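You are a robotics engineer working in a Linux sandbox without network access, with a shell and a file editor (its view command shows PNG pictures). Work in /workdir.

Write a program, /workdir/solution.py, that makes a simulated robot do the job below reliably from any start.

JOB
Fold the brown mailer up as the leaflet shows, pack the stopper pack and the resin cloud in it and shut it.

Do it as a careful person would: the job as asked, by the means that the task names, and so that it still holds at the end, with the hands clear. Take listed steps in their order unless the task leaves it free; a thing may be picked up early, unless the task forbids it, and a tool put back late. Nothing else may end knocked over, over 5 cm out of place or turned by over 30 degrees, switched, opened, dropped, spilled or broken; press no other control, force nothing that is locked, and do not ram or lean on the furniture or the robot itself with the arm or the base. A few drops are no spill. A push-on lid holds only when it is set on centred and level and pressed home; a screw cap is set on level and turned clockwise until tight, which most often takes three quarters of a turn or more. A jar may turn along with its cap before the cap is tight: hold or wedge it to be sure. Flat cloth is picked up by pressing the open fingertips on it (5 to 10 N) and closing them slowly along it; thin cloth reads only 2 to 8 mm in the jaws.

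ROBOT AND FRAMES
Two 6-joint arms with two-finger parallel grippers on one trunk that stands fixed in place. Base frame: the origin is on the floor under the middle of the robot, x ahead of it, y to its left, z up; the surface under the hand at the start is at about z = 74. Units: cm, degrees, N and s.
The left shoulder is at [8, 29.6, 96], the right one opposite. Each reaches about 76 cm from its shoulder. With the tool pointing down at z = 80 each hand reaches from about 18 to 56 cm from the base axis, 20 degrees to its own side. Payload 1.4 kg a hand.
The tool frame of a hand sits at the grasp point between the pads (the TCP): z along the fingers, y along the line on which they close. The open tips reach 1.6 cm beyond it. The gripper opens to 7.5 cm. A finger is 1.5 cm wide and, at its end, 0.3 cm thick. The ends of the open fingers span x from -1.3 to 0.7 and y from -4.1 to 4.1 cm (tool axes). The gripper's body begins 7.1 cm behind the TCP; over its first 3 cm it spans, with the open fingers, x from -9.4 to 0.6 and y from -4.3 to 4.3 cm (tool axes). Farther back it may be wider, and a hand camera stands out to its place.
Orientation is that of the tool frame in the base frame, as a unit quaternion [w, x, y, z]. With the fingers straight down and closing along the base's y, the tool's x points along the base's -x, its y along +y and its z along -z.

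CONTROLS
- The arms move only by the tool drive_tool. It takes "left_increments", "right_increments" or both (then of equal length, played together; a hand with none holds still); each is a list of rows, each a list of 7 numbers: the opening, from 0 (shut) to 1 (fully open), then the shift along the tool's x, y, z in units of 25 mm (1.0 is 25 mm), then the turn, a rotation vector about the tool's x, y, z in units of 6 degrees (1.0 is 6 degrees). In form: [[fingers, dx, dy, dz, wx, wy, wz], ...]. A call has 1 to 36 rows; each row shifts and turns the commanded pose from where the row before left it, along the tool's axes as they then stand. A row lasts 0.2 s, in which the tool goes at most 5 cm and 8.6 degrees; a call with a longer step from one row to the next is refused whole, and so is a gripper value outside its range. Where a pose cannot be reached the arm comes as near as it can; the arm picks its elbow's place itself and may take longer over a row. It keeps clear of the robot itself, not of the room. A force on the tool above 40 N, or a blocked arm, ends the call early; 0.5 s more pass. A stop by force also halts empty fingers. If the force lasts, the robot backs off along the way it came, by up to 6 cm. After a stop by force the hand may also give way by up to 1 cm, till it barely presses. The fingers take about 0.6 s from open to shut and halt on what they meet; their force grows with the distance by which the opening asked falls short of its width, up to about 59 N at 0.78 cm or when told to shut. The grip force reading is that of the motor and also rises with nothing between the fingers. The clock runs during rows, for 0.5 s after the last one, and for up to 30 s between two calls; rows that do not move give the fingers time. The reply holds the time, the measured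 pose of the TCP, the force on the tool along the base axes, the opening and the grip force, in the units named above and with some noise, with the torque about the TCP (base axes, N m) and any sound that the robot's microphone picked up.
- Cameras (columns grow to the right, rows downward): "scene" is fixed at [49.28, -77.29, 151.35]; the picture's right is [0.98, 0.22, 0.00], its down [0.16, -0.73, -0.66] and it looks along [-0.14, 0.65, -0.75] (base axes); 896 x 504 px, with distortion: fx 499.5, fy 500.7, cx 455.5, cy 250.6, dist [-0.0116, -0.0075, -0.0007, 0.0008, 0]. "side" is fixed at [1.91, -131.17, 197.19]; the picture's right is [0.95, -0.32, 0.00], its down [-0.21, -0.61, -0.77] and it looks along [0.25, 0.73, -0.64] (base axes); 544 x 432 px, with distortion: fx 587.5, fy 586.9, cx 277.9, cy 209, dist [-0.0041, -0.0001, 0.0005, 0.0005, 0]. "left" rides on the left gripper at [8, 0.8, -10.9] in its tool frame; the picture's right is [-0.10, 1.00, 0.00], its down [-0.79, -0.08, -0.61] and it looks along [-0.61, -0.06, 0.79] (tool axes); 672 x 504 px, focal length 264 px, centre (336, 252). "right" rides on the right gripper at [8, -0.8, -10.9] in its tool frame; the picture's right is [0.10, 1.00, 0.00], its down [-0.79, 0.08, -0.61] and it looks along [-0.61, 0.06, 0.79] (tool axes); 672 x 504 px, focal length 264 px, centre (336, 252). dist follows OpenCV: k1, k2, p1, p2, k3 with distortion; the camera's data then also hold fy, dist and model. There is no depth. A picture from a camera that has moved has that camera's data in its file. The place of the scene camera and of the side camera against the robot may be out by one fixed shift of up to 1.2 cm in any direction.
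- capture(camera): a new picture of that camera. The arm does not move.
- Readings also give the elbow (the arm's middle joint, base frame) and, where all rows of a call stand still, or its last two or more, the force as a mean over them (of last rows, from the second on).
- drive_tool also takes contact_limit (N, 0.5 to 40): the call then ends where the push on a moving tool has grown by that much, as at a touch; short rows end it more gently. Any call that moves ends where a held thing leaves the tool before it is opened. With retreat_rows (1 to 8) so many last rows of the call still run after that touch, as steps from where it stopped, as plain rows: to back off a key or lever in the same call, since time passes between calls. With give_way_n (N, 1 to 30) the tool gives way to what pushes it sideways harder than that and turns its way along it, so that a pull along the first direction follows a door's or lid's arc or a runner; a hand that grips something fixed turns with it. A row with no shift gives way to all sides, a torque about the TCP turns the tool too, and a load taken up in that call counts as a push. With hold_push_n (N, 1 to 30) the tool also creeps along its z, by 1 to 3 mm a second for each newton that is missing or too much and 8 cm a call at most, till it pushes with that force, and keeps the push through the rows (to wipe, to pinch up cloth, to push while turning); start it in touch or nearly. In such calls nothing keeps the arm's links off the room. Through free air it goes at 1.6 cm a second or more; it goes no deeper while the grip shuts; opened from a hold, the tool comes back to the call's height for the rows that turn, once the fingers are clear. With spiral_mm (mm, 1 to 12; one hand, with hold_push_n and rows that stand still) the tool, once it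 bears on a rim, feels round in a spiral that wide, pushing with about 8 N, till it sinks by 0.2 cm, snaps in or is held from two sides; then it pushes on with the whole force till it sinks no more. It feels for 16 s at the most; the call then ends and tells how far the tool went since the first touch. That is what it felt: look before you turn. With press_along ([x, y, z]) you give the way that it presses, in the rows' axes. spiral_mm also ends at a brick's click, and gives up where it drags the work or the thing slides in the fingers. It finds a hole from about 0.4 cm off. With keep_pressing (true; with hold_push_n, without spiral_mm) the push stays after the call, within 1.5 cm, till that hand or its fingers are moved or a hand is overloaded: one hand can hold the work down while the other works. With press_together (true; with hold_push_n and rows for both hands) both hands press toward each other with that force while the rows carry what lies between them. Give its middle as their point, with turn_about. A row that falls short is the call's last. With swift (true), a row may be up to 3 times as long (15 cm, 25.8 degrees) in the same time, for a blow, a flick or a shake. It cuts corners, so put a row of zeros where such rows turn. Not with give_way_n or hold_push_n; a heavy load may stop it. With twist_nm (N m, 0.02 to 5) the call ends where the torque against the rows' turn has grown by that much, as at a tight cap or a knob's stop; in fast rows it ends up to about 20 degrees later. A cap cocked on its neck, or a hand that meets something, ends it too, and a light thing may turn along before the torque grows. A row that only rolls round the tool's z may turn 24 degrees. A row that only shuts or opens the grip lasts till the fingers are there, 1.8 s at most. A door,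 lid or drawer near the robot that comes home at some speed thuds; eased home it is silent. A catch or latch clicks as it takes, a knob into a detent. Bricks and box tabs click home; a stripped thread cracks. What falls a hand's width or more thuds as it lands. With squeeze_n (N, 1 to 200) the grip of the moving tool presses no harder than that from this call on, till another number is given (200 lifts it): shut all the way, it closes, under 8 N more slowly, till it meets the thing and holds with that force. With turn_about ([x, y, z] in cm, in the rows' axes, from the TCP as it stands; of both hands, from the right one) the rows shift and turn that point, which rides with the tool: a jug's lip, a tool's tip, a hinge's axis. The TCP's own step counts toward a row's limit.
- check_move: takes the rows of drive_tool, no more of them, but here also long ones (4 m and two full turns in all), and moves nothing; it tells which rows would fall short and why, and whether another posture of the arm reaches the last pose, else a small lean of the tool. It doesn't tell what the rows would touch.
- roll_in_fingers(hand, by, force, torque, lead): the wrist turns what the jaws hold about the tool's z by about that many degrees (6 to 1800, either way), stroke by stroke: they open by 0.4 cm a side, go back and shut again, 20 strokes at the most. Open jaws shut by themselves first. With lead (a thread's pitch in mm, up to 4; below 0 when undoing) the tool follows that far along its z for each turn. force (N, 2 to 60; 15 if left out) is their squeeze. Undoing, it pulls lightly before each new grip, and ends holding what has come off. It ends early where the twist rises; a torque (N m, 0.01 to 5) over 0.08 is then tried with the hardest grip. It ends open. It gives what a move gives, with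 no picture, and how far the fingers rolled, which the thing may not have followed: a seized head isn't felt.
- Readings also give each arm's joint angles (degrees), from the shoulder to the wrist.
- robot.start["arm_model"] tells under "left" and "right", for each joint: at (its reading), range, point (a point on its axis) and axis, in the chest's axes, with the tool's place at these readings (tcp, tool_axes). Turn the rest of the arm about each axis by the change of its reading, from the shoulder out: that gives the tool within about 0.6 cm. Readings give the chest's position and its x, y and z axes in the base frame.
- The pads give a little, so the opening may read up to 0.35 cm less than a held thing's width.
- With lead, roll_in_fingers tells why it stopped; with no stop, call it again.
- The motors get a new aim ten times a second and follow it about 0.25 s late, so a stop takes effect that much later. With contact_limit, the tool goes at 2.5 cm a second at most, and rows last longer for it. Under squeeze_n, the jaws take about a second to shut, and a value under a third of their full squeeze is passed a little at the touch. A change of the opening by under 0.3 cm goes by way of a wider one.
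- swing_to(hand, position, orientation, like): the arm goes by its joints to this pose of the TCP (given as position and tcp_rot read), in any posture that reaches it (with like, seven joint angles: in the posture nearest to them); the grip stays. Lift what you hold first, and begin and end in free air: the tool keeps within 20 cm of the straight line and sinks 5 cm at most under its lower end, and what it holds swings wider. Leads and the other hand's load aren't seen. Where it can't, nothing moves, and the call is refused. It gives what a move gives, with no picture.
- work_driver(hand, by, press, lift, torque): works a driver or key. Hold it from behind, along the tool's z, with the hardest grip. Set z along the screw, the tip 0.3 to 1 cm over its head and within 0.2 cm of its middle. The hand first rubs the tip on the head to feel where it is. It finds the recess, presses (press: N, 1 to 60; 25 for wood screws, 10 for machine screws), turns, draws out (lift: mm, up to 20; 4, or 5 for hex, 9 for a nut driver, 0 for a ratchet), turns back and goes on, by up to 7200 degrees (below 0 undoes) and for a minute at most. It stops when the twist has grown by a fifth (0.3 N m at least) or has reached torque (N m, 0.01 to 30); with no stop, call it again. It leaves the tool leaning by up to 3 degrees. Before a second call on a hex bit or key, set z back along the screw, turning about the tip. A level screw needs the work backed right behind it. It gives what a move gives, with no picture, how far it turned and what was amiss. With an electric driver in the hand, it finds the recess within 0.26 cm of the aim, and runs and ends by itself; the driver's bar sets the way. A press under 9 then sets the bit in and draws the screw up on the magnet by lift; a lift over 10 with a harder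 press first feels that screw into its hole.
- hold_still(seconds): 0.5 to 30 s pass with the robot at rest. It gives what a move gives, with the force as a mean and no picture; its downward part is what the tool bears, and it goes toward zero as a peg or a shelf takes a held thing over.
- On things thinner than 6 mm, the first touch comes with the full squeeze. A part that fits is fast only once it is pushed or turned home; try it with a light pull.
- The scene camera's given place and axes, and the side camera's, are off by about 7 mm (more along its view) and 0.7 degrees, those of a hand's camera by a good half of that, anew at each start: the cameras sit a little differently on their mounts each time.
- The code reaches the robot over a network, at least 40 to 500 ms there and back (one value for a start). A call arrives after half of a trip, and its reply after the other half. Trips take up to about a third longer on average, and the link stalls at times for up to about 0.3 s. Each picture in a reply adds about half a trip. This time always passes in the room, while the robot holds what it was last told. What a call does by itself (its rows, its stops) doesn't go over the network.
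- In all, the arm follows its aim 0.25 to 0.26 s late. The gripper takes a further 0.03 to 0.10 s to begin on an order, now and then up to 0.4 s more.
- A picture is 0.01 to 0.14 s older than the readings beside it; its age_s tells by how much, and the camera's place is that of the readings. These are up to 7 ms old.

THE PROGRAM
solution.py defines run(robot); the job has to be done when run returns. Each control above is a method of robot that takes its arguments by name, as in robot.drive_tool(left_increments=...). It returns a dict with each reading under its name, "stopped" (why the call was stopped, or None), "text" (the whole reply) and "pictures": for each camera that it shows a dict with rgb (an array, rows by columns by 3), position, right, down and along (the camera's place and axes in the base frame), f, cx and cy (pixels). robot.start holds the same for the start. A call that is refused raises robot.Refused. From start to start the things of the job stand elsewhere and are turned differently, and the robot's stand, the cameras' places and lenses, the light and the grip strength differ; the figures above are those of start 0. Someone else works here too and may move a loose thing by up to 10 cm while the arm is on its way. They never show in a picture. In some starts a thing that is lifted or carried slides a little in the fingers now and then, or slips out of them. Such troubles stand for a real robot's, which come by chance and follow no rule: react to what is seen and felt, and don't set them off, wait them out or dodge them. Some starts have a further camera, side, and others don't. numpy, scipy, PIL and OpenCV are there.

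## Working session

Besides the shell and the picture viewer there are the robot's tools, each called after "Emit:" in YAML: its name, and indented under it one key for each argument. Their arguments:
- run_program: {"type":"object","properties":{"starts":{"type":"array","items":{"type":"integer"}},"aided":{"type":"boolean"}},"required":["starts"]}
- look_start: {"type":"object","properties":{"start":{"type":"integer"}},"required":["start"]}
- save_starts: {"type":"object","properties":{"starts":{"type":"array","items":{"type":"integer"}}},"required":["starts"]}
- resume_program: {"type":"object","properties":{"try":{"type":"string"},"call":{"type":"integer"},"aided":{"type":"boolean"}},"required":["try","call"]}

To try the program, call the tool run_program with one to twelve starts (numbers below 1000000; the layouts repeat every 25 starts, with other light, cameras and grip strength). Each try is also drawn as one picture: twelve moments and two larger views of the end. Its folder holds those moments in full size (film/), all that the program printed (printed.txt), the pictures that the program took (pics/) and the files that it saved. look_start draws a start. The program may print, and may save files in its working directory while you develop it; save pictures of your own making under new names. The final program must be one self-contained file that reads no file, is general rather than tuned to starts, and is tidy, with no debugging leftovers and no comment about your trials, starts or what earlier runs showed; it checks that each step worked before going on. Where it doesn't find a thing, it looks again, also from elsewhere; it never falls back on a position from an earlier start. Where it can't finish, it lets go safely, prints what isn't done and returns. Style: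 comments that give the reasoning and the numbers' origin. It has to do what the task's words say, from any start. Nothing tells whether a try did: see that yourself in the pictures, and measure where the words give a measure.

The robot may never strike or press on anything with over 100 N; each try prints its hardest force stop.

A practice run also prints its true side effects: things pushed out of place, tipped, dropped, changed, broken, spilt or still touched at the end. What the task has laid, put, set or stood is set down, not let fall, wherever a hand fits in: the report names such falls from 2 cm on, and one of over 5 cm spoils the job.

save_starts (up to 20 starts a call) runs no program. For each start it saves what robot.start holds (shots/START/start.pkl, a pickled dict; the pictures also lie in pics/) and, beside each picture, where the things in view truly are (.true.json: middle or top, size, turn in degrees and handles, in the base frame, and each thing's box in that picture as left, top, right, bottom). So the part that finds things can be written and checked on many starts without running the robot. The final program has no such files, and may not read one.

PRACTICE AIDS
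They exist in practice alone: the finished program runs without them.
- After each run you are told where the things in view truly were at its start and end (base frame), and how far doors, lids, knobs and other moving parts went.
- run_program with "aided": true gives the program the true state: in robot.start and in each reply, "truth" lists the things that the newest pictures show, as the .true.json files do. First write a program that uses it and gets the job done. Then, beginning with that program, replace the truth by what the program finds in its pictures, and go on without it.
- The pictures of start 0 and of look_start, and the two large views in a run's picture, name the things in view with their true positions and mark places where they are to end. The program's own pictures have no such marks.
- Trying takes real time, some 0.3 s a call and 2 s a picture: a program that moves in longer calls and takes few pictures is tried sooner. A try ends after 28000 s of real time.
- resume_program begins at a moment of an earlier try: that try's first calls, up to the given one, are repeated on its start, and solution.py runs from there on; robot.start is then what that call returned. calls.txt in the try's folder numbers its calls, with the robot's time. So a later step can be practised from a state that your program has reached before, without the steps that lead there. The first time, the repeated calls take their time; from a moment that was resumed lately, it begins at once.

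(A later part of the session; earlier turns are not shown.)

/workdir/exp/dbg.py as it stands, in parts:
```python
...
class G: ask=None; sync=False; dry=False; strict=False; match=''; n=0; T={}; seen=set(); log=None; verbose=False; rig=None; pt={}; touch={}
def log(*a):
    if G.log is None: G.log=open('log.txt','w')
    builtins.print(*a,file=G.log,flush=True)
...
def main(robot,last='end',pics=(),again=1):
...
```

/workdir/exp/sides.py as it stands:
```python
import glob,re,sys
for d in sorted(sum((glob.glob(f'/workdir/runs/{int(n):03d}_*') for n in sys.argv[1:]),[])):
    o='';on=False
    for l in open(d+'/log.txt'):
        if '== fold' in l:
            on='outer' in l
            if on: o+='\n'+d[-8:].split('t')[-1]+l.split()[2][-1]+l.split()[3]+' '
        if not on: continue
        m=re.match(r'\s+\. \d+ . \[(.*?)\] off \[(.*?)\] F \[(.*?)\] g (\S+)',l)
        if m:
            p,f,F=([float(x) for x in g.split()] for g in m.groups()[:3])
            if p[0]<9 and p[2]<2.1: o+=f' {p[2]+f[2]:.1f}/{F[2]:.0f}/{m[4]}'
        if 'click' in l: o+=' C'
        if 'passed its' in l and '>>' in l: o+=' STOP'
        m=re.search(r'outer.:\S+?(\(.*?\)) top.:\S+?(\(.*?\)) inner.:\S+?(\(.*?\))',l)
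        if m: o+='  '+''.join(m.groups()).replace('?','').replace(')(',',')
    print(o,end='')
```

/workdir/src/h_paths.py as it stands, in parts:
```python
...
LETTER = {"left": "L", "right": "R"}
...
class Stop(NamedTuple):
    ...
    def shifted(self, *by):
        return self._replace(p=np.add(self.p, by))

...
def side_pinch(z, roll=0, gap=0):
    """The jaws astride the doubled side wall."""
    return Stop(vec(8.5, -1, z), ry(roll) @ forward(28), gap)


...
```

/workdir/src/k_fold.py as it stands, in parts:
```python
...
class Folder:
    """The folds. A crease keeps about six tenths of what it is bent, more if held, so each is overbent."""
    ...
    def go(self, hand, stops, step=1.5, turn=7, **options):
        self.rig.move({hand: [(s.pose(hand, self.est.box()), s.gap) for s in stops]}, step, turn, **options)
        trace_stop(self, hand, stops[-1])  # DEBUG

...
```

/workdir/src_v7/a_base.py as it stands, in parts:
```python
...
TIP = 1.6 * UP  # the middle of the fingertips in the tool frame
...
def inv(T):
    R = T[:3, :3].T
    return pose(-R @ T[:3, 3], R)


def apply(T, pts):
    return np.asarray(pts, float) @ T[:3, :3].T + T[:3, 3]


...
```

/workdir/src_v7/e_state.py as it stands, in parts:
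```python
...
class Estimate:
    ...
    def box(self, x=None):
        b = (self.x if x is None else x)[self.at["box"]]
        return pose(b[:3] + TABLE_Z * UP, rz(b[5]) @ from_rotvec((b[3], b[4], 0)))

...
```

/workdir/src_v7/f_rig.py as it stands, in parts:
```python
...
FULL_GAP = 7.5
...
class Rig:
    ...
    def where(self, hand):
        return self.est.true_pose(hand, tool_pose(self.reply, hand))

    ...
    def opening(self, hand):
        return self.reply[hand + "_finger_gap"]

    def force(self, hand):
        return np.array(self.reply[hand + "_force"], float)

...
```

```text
truly, at the end (base frame, cm): brown mailer middle [48.7, -1.2, 74.1], turned -103.0 degrees; stopper pack middle [48.8, -4.6, 75.3], turned 167.0 degrees; brown mailer inside top [49.1, -1.3, 74.3], turned -103.0 degrees; resin cloud middle [50.4, 2.2, 75.2], turned 171.0 degrees; brown mailer right wall top middle [46.9, -9.5, 80.5], turned to 77.5 degrees (shut 90.0, open 0.0); brown mailer right front ear middle [43.6, -8.8, 77.4], turned to 89.6 degrees (shut 90.0, open 0.0); brown mailer right outer wall middle [46.8, -9.9, 77.3], turned to 89.7 degrees (shut 90.0, open 0.0); brown mailer right inner wall middle [47.0, -9.2, 77.5], turned to 101.7 degrees (shut 90.0, open 0.0); brown mailer right lid wing middle [47.2, -8.8, 77.9], turned to 89.7 degrees (shut 90.0, open 0.0); round mirror middle [47.5, -43.0, 74.7], turned -90.0 degrees; brown mailer right back ear middle [49.6, -10.2, 77.1], turned to 89.5 degrees (shut 90.0, open 0.0); long gold ray middle [35.9, -55.7, 74.6], turned 93.0 degrees; brown mailer left front ear middle [47.3, 7.8, 77.4], turned to 89.8 degrees (shut 90.0, open 0.0); brown mailer front wall middle [43.3, 0.0, 77.2], turned to 82.0 degrees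 (shut 90.0, open 0.0); brown mailer tuck flap middle [44.0, -0.2, 77.2], turned to 88.0 degrees (shut 90.0, open 0.0); brown mailer left wall top middle [50.6, 7.1, 80.5], turned to 80.1 degrees (shut 90.0, open 0.0)
truly, parts that move: brown mailer left inner wall turns from 90 (shut) to 0 (open) degrees: -0 at the start, -0 to 109.3 on the way, 99.2 at the end; brown mailer left wall top turns from 90 (shut) to 0 (open) degrees: -0 at the start, -0.8 to 95.1 on the way, 80.1 at the end; brown mailer left outer wall turns from 90 (shut) to 0 (open) degrees: 0 at the start, 0 to 90.4 on the way, 89.6 at the end; brown mailer left back ear turns from 90 (shut) to 0 (open) degrees: -0 at the start, -19.2 to 160.5 on the way, 89.5 at the end; brown mailer left front ear turns from 90 (shut) to 0 (open) degrees: -0 at the start, -9 to 159.5 on the way, 89.8 at the end; brown mailer left lid wing turns from 90 (shut) to 0 (open) degrees: -0 at the start, -31 to 172 on the way, 89.4 at the end; brown mailer back wall turns from 90 (shut) to 0 (open) degrees: -0 at the start, -0.1 to 139 on the way, 91.2 at the end; brown mailer front wall turns from 90 (shut) to 0 (open) degrees: -0 at the start, -0 to 140.8 on the way, 82 at the end

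start 46: the program ran to its end; ended at 1063 s after 358 calls; force stops 0; side effects: none; picture: runs/084_start46/film.png
truly, at the start (base frame, cm): brown mailer middle [40.1, 4.3, 74.2], turned -50.0 degrees; stopper pack middle [41.6, -21.7, 75.0], turned 73.0 degrees; brown mailer inside top [40.4, 4.6, 74.3], turned -50.0 degrees; resin cloud middle [53.6, 41.6, 74.9], turned 175.0 degrees; brown mailer left back ear middle [39.5, 17.8, 74.2], turned to -0.0 degrees (shut 90.0, open 0.0); brown mailer left outer wall middle [32.5, 13.6, 74.2], turned to -0.0 degrees (shut 90.0, open 0.0); brown mailer left wall top middle [30.2, 16.2, 74.2], turned to -0.0 degrees (shut 90.0, open 0.0); brown mailer left inner wall middle [28.1, 18.9, 74.2], turned to -0.0 degrees (shut 90.0, open 0.0); brown mailer right front ear middle [40.7, -9.2, 74.2], turned to -0.0 degrees (shut 90.0, open 0.0); brown mailer front wall middle [33.7, -1.0, 74.2], turned to -0.0 degrees (shut 90.0, open 0.0); brown mailer left lid wing middle [46.4, 22.5, 74.2], turned to -0.0 degrees (shut 90.0, open 0.0); brown mailer left front ear middle [27.0, 7.4, 74.2], turned to -0.0 degrees (shut 90.0, open 0.0); brown mailer back wall middle [46.5, 9.6, 74.2], turned to -0.1 degrees (shut 90.0, open 0.0); brown mailer right outer wall middle [47.8, -4.9, 74.2], turned to -0.0 degrees (shut 90.0, open 0.0); brown mailer lid middle [52.8, 14.8, 74.2], turned to 0.0 degrees (shut 90.0, open 0.0); brown mailer right wall top middle [50.0, -7.6, 74.2], turned to -0.0 degrees (shut 90.0, open 0.0)
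truly, at the end (base frame, cm): brown mailer middle [46.9, 3.4, 74.1], turned -104.0 degrees; stopper pack middle [46.8, 0.2, 75.3], turned -15.0 degrees; brown mailer inside top [47.3, 3.3, 74.3], turned -104.0 degrees; resin cloud middle [48.5, 6.6, 75.2], turned 170.0 degrees; brown mailer left front ear middle [45.9, 12.4, 77.4], turned to 89.4 degrees (shut 90.0, open 0.0); brown mailer left wall top middle [49.1, 11.6, 80.5], turned to 79.7 degrees (shut 90.0, open 0.0); brown mailer right wall top middle [44.8, -4.9, 80.5], turned to 83.2 degrees (shut 90.0, open 0.0); brown mailer front wall middle [41.5, 4.8, 77.2], turned to 82.6 degrees (shut 90.0, open 0.0); brown mailer right front ear middle [41.6, -4.0, 77.4], turned to 89.6 degrees (shut 90.0, open 0.0); brown mailer left outer wall middle [49.1, 12.0, 77.3], turned to 89.6 degrees (shut 90.0, open 0.0); brown mailer left inner wall middle [49.0, 11.3, 77.5], turned to 99.6 degrees (shut 90.0, open 0.0); brown mailer tuck flap middle [42.2, 4.6, 77.2], turned to 88.0 degrees (shut 90.0, open 0.0); round mirror middle [47.5, -43.0, 74.7], turned -90.0 degrees; brown mailer left lid wing middle [48.9, 10.6, 77.9], turned to 94.4 degrees (shut 90.0, open 0.0); brown mailer right outer wall middle [44.7, -5.2, 77.3], turned to 89.6 degrees (shut 90.0, open 0.0); brown mailer right inner wall middle [44.9, -4.5, 77.5], turned to 96.1 degrees (shut 90.0, open 0.0)
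truly, parts that move: brown mailer left back ear turns from 90 (shut) to 0 (open) degrees: -0 at the start, -18.6 to 161.8 on the way, 89.5 at the end; brown mailer left outer wall turns from 90 (shut) to 0 (open) degrees: -0 at the start, -0 to 90.6 on the way, 89.6 at the end; brown mailer left wall top turns from 90 (shut) to 0 (open) degrees: -0 at the start, -0.1 to 93.9 on the way, 79.7 at the end; brown mailer left inner wall turns from 90 (shut) to 0 (open) degrees: -0 at the start, -0.1 to 109.9 on the way, 99.6 at the end; brown mailer right front ear turns from 90 (shut) to 0 (open) degrees: -0 at the start, -7.9 to 160.4 on the way, 89.6 at the end; brown mailer front wall turns from 90 (shut) to 0 (open) degrees: -0 at the start, -0 to 140.3 on the way, 82.6 at the end; brown mailer left lid wing turns from 90 (shut) to 0 (open) degrees: -0 at the start, -40.8 to 172 on the way, 94.4 at the end; brown mailer left front ear turns from 90 (shut) to 0 (open) degrees: -0 at the start, -7.9 to 156.7 on the way, 89.4 at the end

start 47: the program ran to its end; ended at 902 s after 326 calls; force stops 0; side effects: none; picture: runs/084_start47/film.png
truly, at the start (base frame, cm): brown mailer middle [45.3, 4.6, 74.2], turned -45.0 degrees; stopper pack middle [49.6, -30.2, 75.0], turned 129.0 degrees; brown mailer inside top [45.6, 4.9, 74.3], turned -45.0 degrees; resin cloud middle [42.6, 32.5, 74.9], turned -140.0 degrees; brown mailer left wall top middle [34.3, 15.4, 74.2], turned to -0.0 degrees (shut 90.0, open 0.0); brown mailer left inner wall middle [31.9, 17.8, 74.2], turned to -0.0 degrees (shut 90.0, open 0.0); brown mailer left outer wall middle [36.8, 13.0, 74.2], turned to 0.0 degrees (shut 90.0, open 0.0); brown mailer left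 back ear middle [43.4, 17.9, 74.2], turned to -0.0 degrees (shut 90.0, open 0.0); brown mailer front wall middle [39.5, -1.3, 74.2], turned to -0.0 degrees (shut 90.0, open 0.0); brown mailer left front ear middle [32.0, 6.3, 74.2], turned to -0.0 degrees (shut 90.0, open 0.0); brown mailer right front ear middle [47.3, -8.8, 74.2], turned to -0.0 degrees (shut 90.0, open 0.0); brown mailer left lid wing middle [49.8, 23.3, 74.2], turned to -0.0 degrees (shut 90.0, open 0.0); brown mailer back wall middle [51.2, 10.5, 74.2], turned to 0.0 degrees (shut 90.0, open 0.0); brown mailer lid middle [56.9, 16.3, 74.2], turned to -0.0 degrees (shut 90.0, open 0.0); brown mailer right outer wall middle [53.9, -3.9, 74.2], turned to 0.0 degrees (shut 90.0, open 0.0); brown mailer right wall top middle [56.4, -6.3, 74.2], turned to -0.0 degrees (shut 90.0, open 0.0)
truly, at the end (base frame, cm): brown mailer middle [45.7, 2.8, 74.1], turned -109.0 degrees; stopper pack middle [45.2, -0.6, 75.3], turned 158.0 degrees; brown mailer right wall top middle [42.9, -5.3, 80.5], turned to 80.5 degrees (shut 90.0, open 0.0); brown mailer left front ear middle [45.7, 11.8, 77.2], turned to 89.5 degrees (shut 90.0, open 0.0); brown mailer right front ear middle [40.1, -4.3, 77.2], turned to 89.5 degrees (shut 90.0, open 0.0); brown mailer left wall top middle [48.5, 10.8, 80.5], turned to 80.3 degrees (shut 90.0, open 0.0); brown mailer right outer wall middle [42.8, -5.6, 77.3], turned to 89.6 degrees (shut 90.0, open 0.0); brown mailer right inner wall middle [43.0, -4.9, 77.5], turned to 98.8 degrees (shut 90.0, open 0.0); brown mailer right lid wing middle [43.3, -4.5, 77.9], turned to 90.4 degrees (shut 90.0, open 0.0); brown mailer front wall middle [40.8, 4.5, 77.3], turned to 89.1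 degrees (shut 90.0, open 0.0); round mirror middle [47.5, -43.0, 74.7], turned -90.0 degrees; brown mailer tuck flap middle [41.1, 4.4, 77.2], turned to 88.2 degrees (shut 90.0, open 0.0); brown mailer right back ear middle [45.6, -6.2, 77.1], turned to 89.5 degrees (shut 90.0, open 0.0); brown mailer left outer wall middle [48.6, 11.1, 77.3], turned to 89.6 degrees (shut 90.0, open 0.0); brown mailer left inner wall middle [48.4, 10.4, 77.5], turned to 98.9 degrees (shut 90.0, open 0.0); brown mailer left lid wing middle [48.3, 9.8, 77.9], turned to 94.9 degrees (shut 90.0, open 0.0)
truly, parts that move: brown mailer left wall top turns from 90 (shut) to 0 (open) degrees: -0 at the start, -0 to 97.8 on the way, 80.3 at the end; brown mailer left inner wall turns from 90 (shut) to 0 (open) degrees: -0 at the start, -0 to 110.7 on the way, 98.9 at the end; brown mailer left outer wall turns from 90 (shut) to 0 (open) degrees: 0 at the start, -0.1 to 90.4 on the way, 89.6 at the end; brown mailer left back ear turns from 90 (shut) to 0 (open) degrees: -0 at the start, -18.1 to 155.3 on the way, 89.5 at the end; brown mailer front wall turns from 90 (shut) to 0 (open) degrees: -0 at the start, -0 to 142.2 on the way, 89.1 at the end; brown mailer left front ear turns from 90 (shut) to 0 (open) degrees: -0 at the start, -11.9 to 152 on the way, 89.5 at the end; brown mailer right front ear turns from 90 (shut) to 0 (open) degrees: -0 at the start, -11.9 to 150.8 on the way, 89.5 at the end; brown mailer left lid wing turns from 90 (shut) to 0 (open) degrees: -0 at the start, -29.5 to 172 on the way, 94.9 at the end

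start 49: the program ran to its end; ended at 996 s after 361 calls; force stops 0; side effects: none; picture: runs/084_start49/film.png
truly, at the start (base frame, cm): brown mailer middle [33.3, 36.8, 74.2], turned -135.0 degrees; stopper pack middle [47.8, 4.0, 75.0], turned -137.0 degrees; brown mailer inside top [33.6, 36.6, 74.3], turned -135.0 degrees; resin cloud middle [14.7, 56.0, 74.9], turned 50.0 degrees; brown mailer right lid wing middle [37.7, 18.1, 74.2], turned to -0.0 degrees (shut 90.0, open 0.0); brown mailer right back ear middle [31.4, 23.5, 74.2], turned to -0.0 degrees (shut 90.0, open 0.0); brown mailer right inner wall middle [19.9, 23.6, 74.2], turned to -0.0 degrees (shut 90.0, open 0.0); brown mailer left front ear middle [35.2, 50.2, 74.2], turned to -0.0 degrees (shut 90.0, open 0.0); brown mailer right wall top middle [22.3, 26.0, 74.2], turned to -0.0 degrees (shut 90.0, open 0.0); brown mailer front wall middle [27.5, 42.7, 74.2], turned to -0.0 degrees (shut 90.0, open 0.0); brown mailer right outer wall middle [24.8, 28.4, 74.2], turned to 0.0 degrees (shut 90.0, open 0.0); brown mailer lid middle [44.9, 25.1, 74.2], turned to -0.0 degrees (shut 90.0, open 0.0); brown mailer tuck flap middle [50.3, 19.6, 74.1], turned to 0.0 degrees (shut 90.0, open 0.0); brown mailer right front ear middle [19.9, 35.1, 74.2], turned to -0.0 degrees (shut 90.0, open 0.0); brown mailer back wall middle [39.1, 30.9, 74.2], turned to -0.0 degrees (shut 90.0, open 0.0); brown mailer left outer wall middle [41.8, 45.3, 74.2], turned to 0.0 degrees (shut 90.0, open 0.0)
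truly, at the end (base frame, cm): brown mailer middle [50.9, 8.8, 74.1], turned -66.0 degrees; stopper pack middle [50.0, 12.2, 75.3], turned -156.0 degrees; brown mailer inside top [51.2, 9.0, 74.3], turned -66.0 degrees; resin cloud middle [52.5, 6.3, 75.2], turned 25.0 degrees; brown mailer left wall top middle [47.3, 16.6, 80.5], turned to 79.4 degrees (shut 90.0, open 0.0); brown mailer left front ear middle [44.7, 15.3, 77.2], turned to 89.5 degrees (shut 90.0, open 0.0); brown mailer left outer wall middle [47.2, 16.9, 77.3], turned to 89.7 degrees (shut 90.0, open 0.0); brown mailer left inner wall middle [47.5, 16.2, 77.5], turned to 99.8 degrees (shut 90.0, open 0.0); brown mailer left lid wing middle [47.8, 15.8, 77.9], turned to 90.8 degrees (shut 90.0, open 0.0); brown mailer left back ear middle [49.9, 17.7, 77.1], turned to 89.5 degrees (shut 90.0, open 0.0); brown mailer front wall middle [46.1, 6.7, 77.3], turned to 89.1 degrees (shut 90.0, open 0.0); brown mailer tuck flap middle [46.4, 6.8, 77.2], turned to 88.1 degrees (shut 90.0, open 0.0); brown mailer lid middle [50.9, 8.8, 80.2], turned to 91.5 degrees (shut 90.0, open 0.0); brown mailer back wall middle [55.5, 10.9, 77.3], turned to 91.2 degrees (shut 90.0, open 0.0); brown mailer right front ear middle [51.7, -0.2, 77.2], turned to 89.5 degrees (shut 90.0, open 0.0); brown mailer right wall top middle [54.4, 1.0, 80.5], turned to 79.7 degrees (shut 90.0, open 0.0)
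truly, parts that move: brown mailer right lid wing turns from 90 (shut) to 0 (open) degrees: -0 at the start, -1.2 to 172 on the way, 95.8 at the end; brown mailer right back ear turns from 90 (shut) to 0 (open) degrees: -0 at the start, -16 to 154.5 on the way, 89.5 at the end; brown mailer right inner wall turns from 90 (shut) to 0 (open) degrees: -0 at the start, -0 to 108.8 on the way, 99.5 at the end; brown mailer left front ear turns from 90 (shut) to 0 (open) degrees: -0 at the start, -7.7 to 163.4 on the way, 89.5 at the end; brown mailer right wall top turns from 90 (shut) to 0 (open) degrees: -0 at the start, -0.1 to 98.4 on the way, 79.7 at the end; brown mailer front wall turns from 90 (shut) to 0 (open) degrees: -0 at the start, -0 to 140.2 on the way, 89.1 at the end; brown mailer right outer wall turns from 90 (shut) to 0 (open) degrees: 0 at the start, -0.3 to 90.4 on the way, 89.6 at the end; brown mailer lid turns from 90 (shut) to 0 (open) degrees: -0 at the start, -1 to 91.5 on the way, 91.5 at the end
```

```bash
cd /workdir; ./brief 84 | sed 's/@[a-zA-Z]*:[0-9]*/|/g'; python3 exp/sides.py 84; echo; ./items 84
```

```text
27: | gc24 | S -1(0) 4(5) 28(28) 83(84) | 80(80) | 92(90) 98(96) | 95(92) 88(89) | lost click 91(90) | click 91(90?) | gp23 in0 in27 gc15 in0 route16 in25 | 94(90?) 93(90?) | 64(63) 92(91) | |
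31: | gp51 | S 24(24) lost 82(83) | 81(81) | 89(90) 93(92) | 92(93) 92(90) | lost click 91(90) | lost 91(90?) | gp19 in0 in0 gp17 in0 in0 gp17 in0 in29 gc13 in0 route14 in25 | 95(92?) 90(90?) | 62(61) click 91(91) | |
33: | gc28 | S S 23(23) lost 83(84) | 81(80) | 93(91) 88(92) | 92(92) 93(94) | lost 92(90) | 90(90?) | gp15 in0 in29 gc28 in0 in26 | 39(42) 75(73?) 97(95?) 90(90?) | 62(60) lost 92(93) | |
35: | gp44 gc28 | S 21(21) lost 82(82) | 80(80) | 92(90) 92(91) | 89(91) 94(92) | lost click 90(90) | 91(90?) | gp15 in0 in27 gc32 in0 in0 gc32 in0 in0 gc24 in0 in26 | 39(91?) F:missed the card 93(91) 92(91?) | 69(67) 90(89) | |
36: | gp17 gc15 | S 23(23) 83(84) | 82(82) | 91(90) 92(95) | 90(91) 92(90) | 92(90) | lost 90(90?) | gp23 in0 in26 gc24 in0 in24 | 97(90?) 97(90) 90(89?) | 61(60) click 91(91) | |
38: | gp23 gc-32 gc17 | S S reloc S 23(24) lost 82(83) | 79(80) | 85(83) 90(92) | 95(94) 92(92) | click 90(90) | click 91(90?) | gp27 in0 in29 gc36 in0 in25 | 95(90?) 97(95?) | 64(63) 92(90) | |
39: | gp19 gc5 gc19 | S S S 25(25) lost 82(83) 81(82) | 81(81) | 85(85) 91(96) | 97(95) 88(90) | lost 92(90) | lost 90(90?) | gp16 in0 in29 gc52 in0 in26 | lost 92(90?) 93(91?) | 65(64) 91(91) | |
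41: | | S S 23(23) lost 81(83) 83(84) | 81(81) | 90(88) 87(90) | 96(94) 90(90) | 91(90) | lost 90(90?) | gp31 in0 in0 gp28 in0 in0 gp46 in0 in28 gc32 in0 in26 | 95(91?) 91(91?) | 61(60) click 91(92) | |
42: | gc15 | S 19(19) 83(83) | 81(81) | 88(89) 92(96) | 91(92) 96(93) | 91(90) | lost 91(90?) | gp14 in0 in29 gc24 in0 in26 | 92(90?) 91(90?) | 59(58) 91(91) | |
46: | | S -2(0) 2(4) 26(26) lost 83(83) | 81(81) | 89(92) 90(94) | 97(94) 90(91) | 91(90) | lost 90(90?) | gp43 in0 in30 gc13 in0 in25 | 100(95?) 25(26?) 73(74?) 78(77?) | 61(59) click 91(91) | |
47: | gc40 | 26(26) lost 82(83) 84(85) | 81(81) | 88(89) 86(87) | 92(90) 89(88) | lost click 89(90) | lost click 91(90?) | gp46 in0 in29 gc20 in0 route16 in25 | 99(95?) 93(90?) | 66(65) 92(91) | |
49: | gp26 gc15 | S reloc S S 26(24) lost 83(83) | 81(82) | 90(90) 88(90) | 94(98) 98(95) | lost click 81(90) | lost click 90(90?) | gp26 in0 in30 gc11 in0 in28 | 94(91?) 100(97?) | 55(53) 93(92) | |

27L0  2.5/4/2.3 2.0/9/2.3 2.2/0/1.3 2.1/2/0.9 1.9/10/0.9 1.8/18/0.9 1.6/27/1.0 1.3/29/1.0 C 1.2/30/1.0  (90,79,100)
27R0  2.6/8/2.3 2.4/12/2.3 2.5/13/0.9 2.4/24/0.9 C 2.2/28/1.0  (90,80,100)
31L0  2.6/3/2.2 2.4/6/2.2 2.5/13/0.9 2.3/26/0.9 2.0/29/0.9 1.9/30/0.9 C 1.7/32/0.9  (90,79,100)
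31R0  2.2/6/2.3 1.7/2/2.4 1.8/0/1.3 1.8/3/0.9 1.6/9/0.9 1.5/18/0.9 1.4/25/0.9 1.2/28/1.0  (90,77,103)
33L0  2.9/8/2.2 2.4/7/2.3 2.5/12/1.0 2.4/23/1.0 2.2/28/1.0 1.9/29/1.0 1.8/30/1.0  (90,77,103)
33R0  2.5/11/2.0 1.9/5/2.3 2.0/1/1.4 2.0/2/0.9 1.8/12/0.9 1.6/24/0.9 1.5/29/1.0 1.2/29/1.0 1.2/31/1.0  (90,76,103)
35L0  2.7/5/2.3 2.2/4/2.3 2.2/10/1.0 2.0/23/1.0 1.9/28/1.0 1.8/29/1.0 1.6/29/1.0 C 1.5/32/1.1  (90,78,101)
35R0  2.5/5/2.3 2.2/7/2.3 2.3/16/0.9 2.1/27/0.9 1.8/29/0.9 1.6/30/0.9  (90,76,103)
36L0  2.6/6/2.2 2.1/4/2.4 2.1/14/0.9 2.0/27/0.9 1.7/28/0.9 1.5/33/0.9  (90,77,103)
36R0  2.4/5/2.2 1.9/3/2.3 2.1/0/1.5 2.1/2/0.9 1.9/13/1.0 1.7/23/1.0 1.5/28/1.0 1.2/28/1.0 1.2/32/1.0  (90,74,105)
38L0  2.9/5/2.3 2.5/3/2.3 2.7/6/0.9 2.4/13/0.9 2.3/21/0.9 2.1/28/1.0 C 1.9/29/1.0  (90,78,101)
38R0  2.6/8/2.3 2.3/12/2.3 2.4/15/0.9 2.2/22/0.9 2.1/28/0.9 1.8/29/0.9 C 1.6/30/0.9  (90,80,100)
39L0  2.8/5/2.3 2.4/6/1.9 2.4/10/0.9 2.3/17/1.0 2.1/26/1.0 1.7/30/1.0 1.7/29/1.0 1.5/32/1.0  (90,76,104)
39R0  2.5/2/2.2 1.8/3/2.3 1.9/0/1.2 2.0/1/0.9 1.8/10/0.9 1.6/18/0.9 1.5/25/1.0 1.3/28/1.0  (90,76,103)
41L0  2.9/3/2.6 2.3/4/2.4 2.4/9/0.9 2.3/20/1.0 2.1/27/1.0 1.9/29/1.0 1.8/30/1.0  (90,77,103)
41R0  2.4/4/2.2 2.0/4/2.2 2.2/0/1.6 2.2/1/0.9 2.0/7/1.0 1.9/14/1.0 1.7/22/1.0 1.7/27/1.0  (90,74,106)
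42L0  2.7/4/2.3 2.4/6/2.3 2.5/10/0.9 2.4/18/1.0 2.2/27/1.0 2.1/29/1.0 1.9/29/1.0 1.7/30/1.0  (90,76,103)
42R0  2.5/3/2.3 2.2/4/2.3 2.2/9/1.0 2.1/16/1.0 1.9/25/1.0 1.8/29/1.0 1.6/29/1.0 1.5/30/1.0  (90,75,104)
46L0  2.8/5/2.3 2.4/6/2.3 2.6/9/0.9 2.3/15/0.9 2.1/28/1.0 1.9/30/1.0  (90,76,104)
46R0  2.5/4/2.3 2.1/3/2.3 2.1/8/0.9 2.0/15/0.9 1.8/24/0.9 1.7/29/0.9 1.5/30/0.9  (90,74,106)
47L0  2.8/6/2.2 2.6/8/2.3 2.7/15/0.9 2.5/26/1.0 C 2.3/28/1.0  (90,80,99)
47R0  2.8/2/2.5 2.3/10/2.3 2.3/13/1.0 2.2/23/1.0 1.9/29/1.0 C 1.7/28/1.0  (90,80,99)
49L0  2.5/10/2.1 2.0/4/2.3 2.2/1/1.5 2.2/-1/0.9 2.0/11/1.0 1.8/26/1.0 C 1.4/29/1.0  (90,80,100)
49R0  2.7/12/2.2 2.2/10/2.3 2.3/11/1.0 2.1/19/1.0 2.0/25/1.0 C 1.9/27/1.0  (90,79,100)
27  258:s(3.3,0.9,1.3,-2) 279:r(-3.0,0.9,1.2,2) 310:s(3.6,0.5,1.4,-6)
31  259:s(3.2,0.9,1.3,1) 280:r(-3.2,0.9,1.2,2) 311:r(-3.4,0.4,1.3,3)
33  251:s(3.6,1.0,1.3,0) 272:r(-2.9,1.0,1.2,2)
35  254:s(4.0,0.9,1.3,-1) 310:r(-2.9,1.0,1.2,1) 381:r(-2.9,0.7,1.2,-2)
36  249:s(3.3,1.0,1.3,-1) 270:r(-3.5,1.0,1.2,4)
38  282:s(3.7,1.0,1.3,-1) 303:r(-3.0,0.9,1.2,3) 334:r(-3.0,0.5,1.3,2)
39  292:s(3.1,1.0,1.3,0) 313:r(-3.5,0.9,1.2,3) 381:s(3.2,0.5,1.3,1) 381:r(-3.5,0.5,1.2,4)
41  271:s(3.3,1.0,1.3,0) 292:r(-3.7,0.9,1.2,3)
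42  235:s(3.1,1.0,1.3,0) 256:r(-3.6,1.0,1.2,3)
46  253:s(3.1,1.0,1.3,0) 274:r(-3.4,1.0,1.2,4)
47  237:s(3.1,0.9,1.3,0) 258:r(-3.7,1.1,1.2,4)
49  273:s(-3.3,1.0,1.3,1) 294:r(2.9,0.8,1.2,3) 350:r(3.0,0.4,1.2,1) 359:s(-3.5,0.6,1.3,0)
```

```bash
cd /workdir && grep -h CHECK runs/084_start41/log.txt | tr '\n' ';' ; cat > exp/e2.py <<'E'
def press_tab(self, hand):
    rig=self.rig; S=LETTER[hand]
    def st(l): log(l, [round(G.T[n+S]['now'],1) for n in ('outer','top','inner')], 'z', round(apply(inv(self.est.box()) @ rig.where(hand), TIP)[2],2), 'F', rig.force(hand).round(), 'g', rig.opening(hand), rig.reply[hand+'_grip_force'], 'CLICK'*('click' in rig.reply['text']))
    z = apply(inv(self.est.box()) @ rig.where(hand), TIP)[2]
    self.go(hand, [side_pinch(z, 0, rig.opening(hand)).shifted(-0.4, 0, 0), side_pinch(z, 0, 1.3)], 0.3); st('1.3')
    self.go(hand, [side_pinch(z, -3)], 0.5, settle=3, squeeze_n=22); st('shut')
    if hand=='left':
        z-=1.1
        for sq in (25,21,18,15,12,9):
            self.go(hand, [side_pinch(z, -5)], 0.3, settle=2, squeeze_n=sq); st(f'sq {sq}'); z-=.1
    else:
        for sq in (6,9,12,15):
            z-=.5
            self.go(hand, [side_pinch(z, -5)], 0.3, settle=2, squeeze_n=sq); st(f'sq {sq}')
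    self.go(hand, [side_pinch(1.6), side_pinch(2.2, 0, 3), side_pinch(6, 0, 5), side_pinch(12, 0, FULL_GAP)], squeeze_n=200); st('out')
def run(robot):
    Folder.press_tab=press_tab
    main(robot,last='sideR',again=0)
E
./mk exp/e2.py runs/084_start41/ck_earsL.pkl
```

```text
CHECKPOINT survey call 35 clock 48.5;CHECKPOINT clear call 35 clock 48.5;CHECKPOINT front call 105 clock 299.1;CHECKPOINT back call 129 clock 389.0;CHECKPOINT earsR call 149 clock 446.9;CHECKPOINT earsL call 171 clock 512.7;CHECKPOINT sideL call 199 clock 575.4;CHECKPOINT sideR call 226 clock 644.8;CHECKPOINT pack call 294 clock 780.0;CHECKPOINT wings call 333 clock 876.0;CHECKPOINT lid call 357 clock 972.5;CHECKPOINT end call 358 clock 978.1;
```

Emit:
resume_program:
  try: "084_start41"
  call: 171
  aided: true

```text
start 41: the program ran to its end; ended at 646 s after 55 calls; force stops 0; side effects: mailer front is still touched; picture: runs/085_start41/film.png
truly, at the start (base frame, cm): brown mailer middle [45.2, 15.1, 74.1], turned -121.0 degrees; stopper pack middle [41.5, -23.1, 75.0], turned 38.0 degrees; brown mailer inside top [45.5, 14.9, 74.3], turned -121.0 degrees; resin cloud middle [60.4, 48.5, 74.9], turned 44.0 degrees; brown mailer right inner wall middle [35.4, -1.1, 74.1], turned to -0.0 degrees (shut 90.0, open 0.0); brown mailer right wall top middle [37.2, 1.8, 74.1], turned to -0.0 degrees (shut 90.0, open 0.0); brown mailer right outer wall middle [39.0, 4.8, 74.1], turned to -0.0 degrees (shut 90.0, open 0.0); brown mailer right front ear middle [32.6, 10.1, 74.1], turned to -0.0 degrees (shut 90.0, open 0.0); brown mailer right back ear middle [46.6, 1.7, 74.1], turned to 0.0 degrees (shut 90.0, open 0.0); brown mailer front wall middle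 [38.1, 19.4, 74.1], turned to 0.0 degrees (shut 90.0, open 0.0); brown mailer right lid wing middle [54.1, -1.9, 74.1], turned to 0.0 degrees (shut 90.0, open 0.0); brown mailer back wall middle [52.3, 10.8, 74.1], turned to -0.0 degrees (shut 90.0, open 0.0); brown mailer left front ear middle [43.7, 28.5, 74.1], turned to -0.0 degrees (shut 90.0, open 0.0); brown mailer lid middle [59.3, 6.6, 74.1], turned to -0.0 degrees (shut 90.0, open 0.0); round mirror middle [52.5, -33.0, 74.7], turned -90.0 degrees
truly, at the end (base frame, cm): brown mailer middle [50.0, 7.9, 74.1], turned -99.0 degrees; stopper pack middle [41.5, -23.1, 75.0], turned 38.0 degrees; brown mailer inside top [50.4, 7.8, 74.3], turned -99.0 degrees; resin cloud middle [60.4, 48.5, 74.9], turned 44.0 degrees; brown mailer left front ear middle [48.5, 16.8, 77.2], turned to 89.5 degrees (shut 90.0, open 0.0); brown mailer left wall top middle [51.3, 16.3, 80.5], turned to 78.5 degrees (shut 90.0, open 0.0); brown mailer left inner wall middle [51.3, 15.9, 77.5], turned to 100.7 degrees (shut 90.0, open 0.0); brown mailer front wall middle [44.9, 8.7, 77.3], turned to 89.6 degrees (shut 90.0, open 0.0); brown mailer left outer wall middle [51.4, 16.6, 77.3], turned to 89.6 degrees (shut 90.0, open 0.0); brown mailer left back ear middle [54.4, 15.8, 77.3], turned to 89.4 degrees (shut 90.0, open 0.0); brown mailer back wall middle [55.3, 7.1, 77.3], turned to 86.3 degrees (shut 90.0, open 0.0); brown mailer right lid wing middle [54.2, -2.9, 85.4], turned to 0.5 degrees (shut 90.0, open 0.0); brown mailer right wall top middle [48.7, -0.5, 80.5], turned to 75.5 degrees (shut 90.0, open 0.0); brown mailer left lid wing middle [57.9, 16.7, 85.4], turned to -15.4 degrees (shut 90.0, open 0.0); brown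 mailer lid middle [55.8, 7.0, 85.4], turned to 0.7 degrees (shut 90.0, open 0.0); brown mailer right front ear middle [45.8, -0.1, 77.2], turned to 89.5 degrees (shut 90.0, open 0.0)
truly, parts that move: brown mailer right inner wall turns from 90 (shut) to 0 (open) degrees: -0 at the start, -0 to 108.5 on the way, 103.7 at the end; brown mailer right wall top turns from 90 (shut) to 0 (open) degrees: -0 at the start, -0.2 to 99.3 on the way, 75.5 at the end; brown mailer right outer wall turns from 90 (shut) to 0 (open) degrees: -0 at the start, -0.7 to 90.4 on the way, 89.7 at the end; brown mailer right front ear turns from 90 (shut) to 0 (open) degrees: -0 at the start, -10 to 155.6 on the way, 89.5 at the end; brown mailer right back ear turns from 90 (shut) to 0 (open) degrees: 0 at the start, -5.6 to 151.4 on the way, 89.5 at the end; brown mailer front wall turns from 90 (shut) to 0 (open) degrees: 0 at the start, 0 to 141.3 on the way, 89.6 at the end; brown mailer right lid wing turns from 90 (shut) to 0 (open) degrees: 0 at the start, 0 to 1.4 on the way, 0.5 at the end; brown mailer back wall turns from 90 (shut) to 0 (open) degrees: -0 at the start, -0.3 to 138.5 on the way, 86.3 at the end
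```

```bash
cd /workdir && ./lg 85 | grep -v "^spot\|^slip"
```

```text
#### 085_start41
177 49.2 7.7 -99 err 0.1 -0.8 1 m 185/188
182 49.1 8.4 -99 err -0.2 -1.0 1 tilt 1 wingL:-5~1(-16) m 196/207
== fold outerL 0
1.3 [89.7, 75.0, 95.9] z 3.14 F [6 -2 -3] g 1.43 13.3
shut [90.5, 68.6, 108.8] z 3.17 F [6 0 1] g 1.05 13.5
sq 25 [90.4, 72.6, 107.5] z 2.77 F [-7 5 17] g 0.96 25.2
sq 21 [90.4, 72.8, 107.4] z 2.74 F [-7 5 19] g 0.96 24.8
sq 18 [90.4, 73.8, 106.3] z 2.72 F [-6 3 19] g 0.99 16.1
sq 15 [90.4, 77.0, 103.3] z 2.68 F [-7 4 20] g 0.99 17.5
195 >> heard: click
sq 12 [90.4, 81.0, 99.3] z 2.54 F [-9 2 17] g 1.02 11.4 CLICK
sq 9 [90.4, 81.2, 99.2] z 2.48 F [-5 3 19] g 1.02 11.7
out [89.6, 77.9, 101.3] z 12.21 F [-4 1 -2] g 7.5 0.1
199 49.0 8.8 -99 err -0.7 -1.0 0 wingL:-6~1(-16) outerL:91~2(90) topL:76~5(78) innerL:100~6(101?) m 154/163
@sideL 199 t=575
204 49.1 8.5 -99 err -0.3 -0.9 0 wingL:-6~1(-16) m 167/195
209 49.0 8.1 -99 err 0.0 -1.1 0 wingL:-6~1(-15) m 216/218
== fold outerR 0
216 >> stopped in row 5 (right hand): the held thing left the tool; the commanded pose is now the measured one
1.3 [89.7, 69.9, 107.0] z 2.67 F [-3 -1 0] g 1.33 0.1
shut [90.4, 71.6, 108.5] z 2.82 F [-4 -6 0] g 0.9 20.2
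sq 6 [90.4, 75.6, 104.6] z 2.57 F [3 1 5] g 1.05 7.6
sq 9 [90.4, 78.4, 101.8] z 2.45 F [2 -0 8] g 1.05 7.9
220 >> heard: click
sq 12 [90.4, 79.7, 100.6] z 2.28 F [-6 -4 13] g 1.05 8.9 CLICK
sq 15 [90.4, 79.8, 100.5] z 2.16 F [-6 -4 18] g 1.05 15.0
out [89.7, 75.5, 103.7] z 11.72 F [2 1 -2] g 7.47 0.1
225 49.1 7.7 -99 err 0.4 -0.8 0 wingL:-6~1(-15) outerR:91~2(90?) topR:76~5(76) innerR:100~6(104?) m 143/145
@sideR 225 t=644
TRUE END [50.0, 7.9, 74.1] -99.0 0 back=86 backEL=89 backER?90 front=90 frontEL=90 frontER=90 innerL=101 innerR?104 outerL=90 outerR?90 topL=78 topR=76 wingL=-15
```

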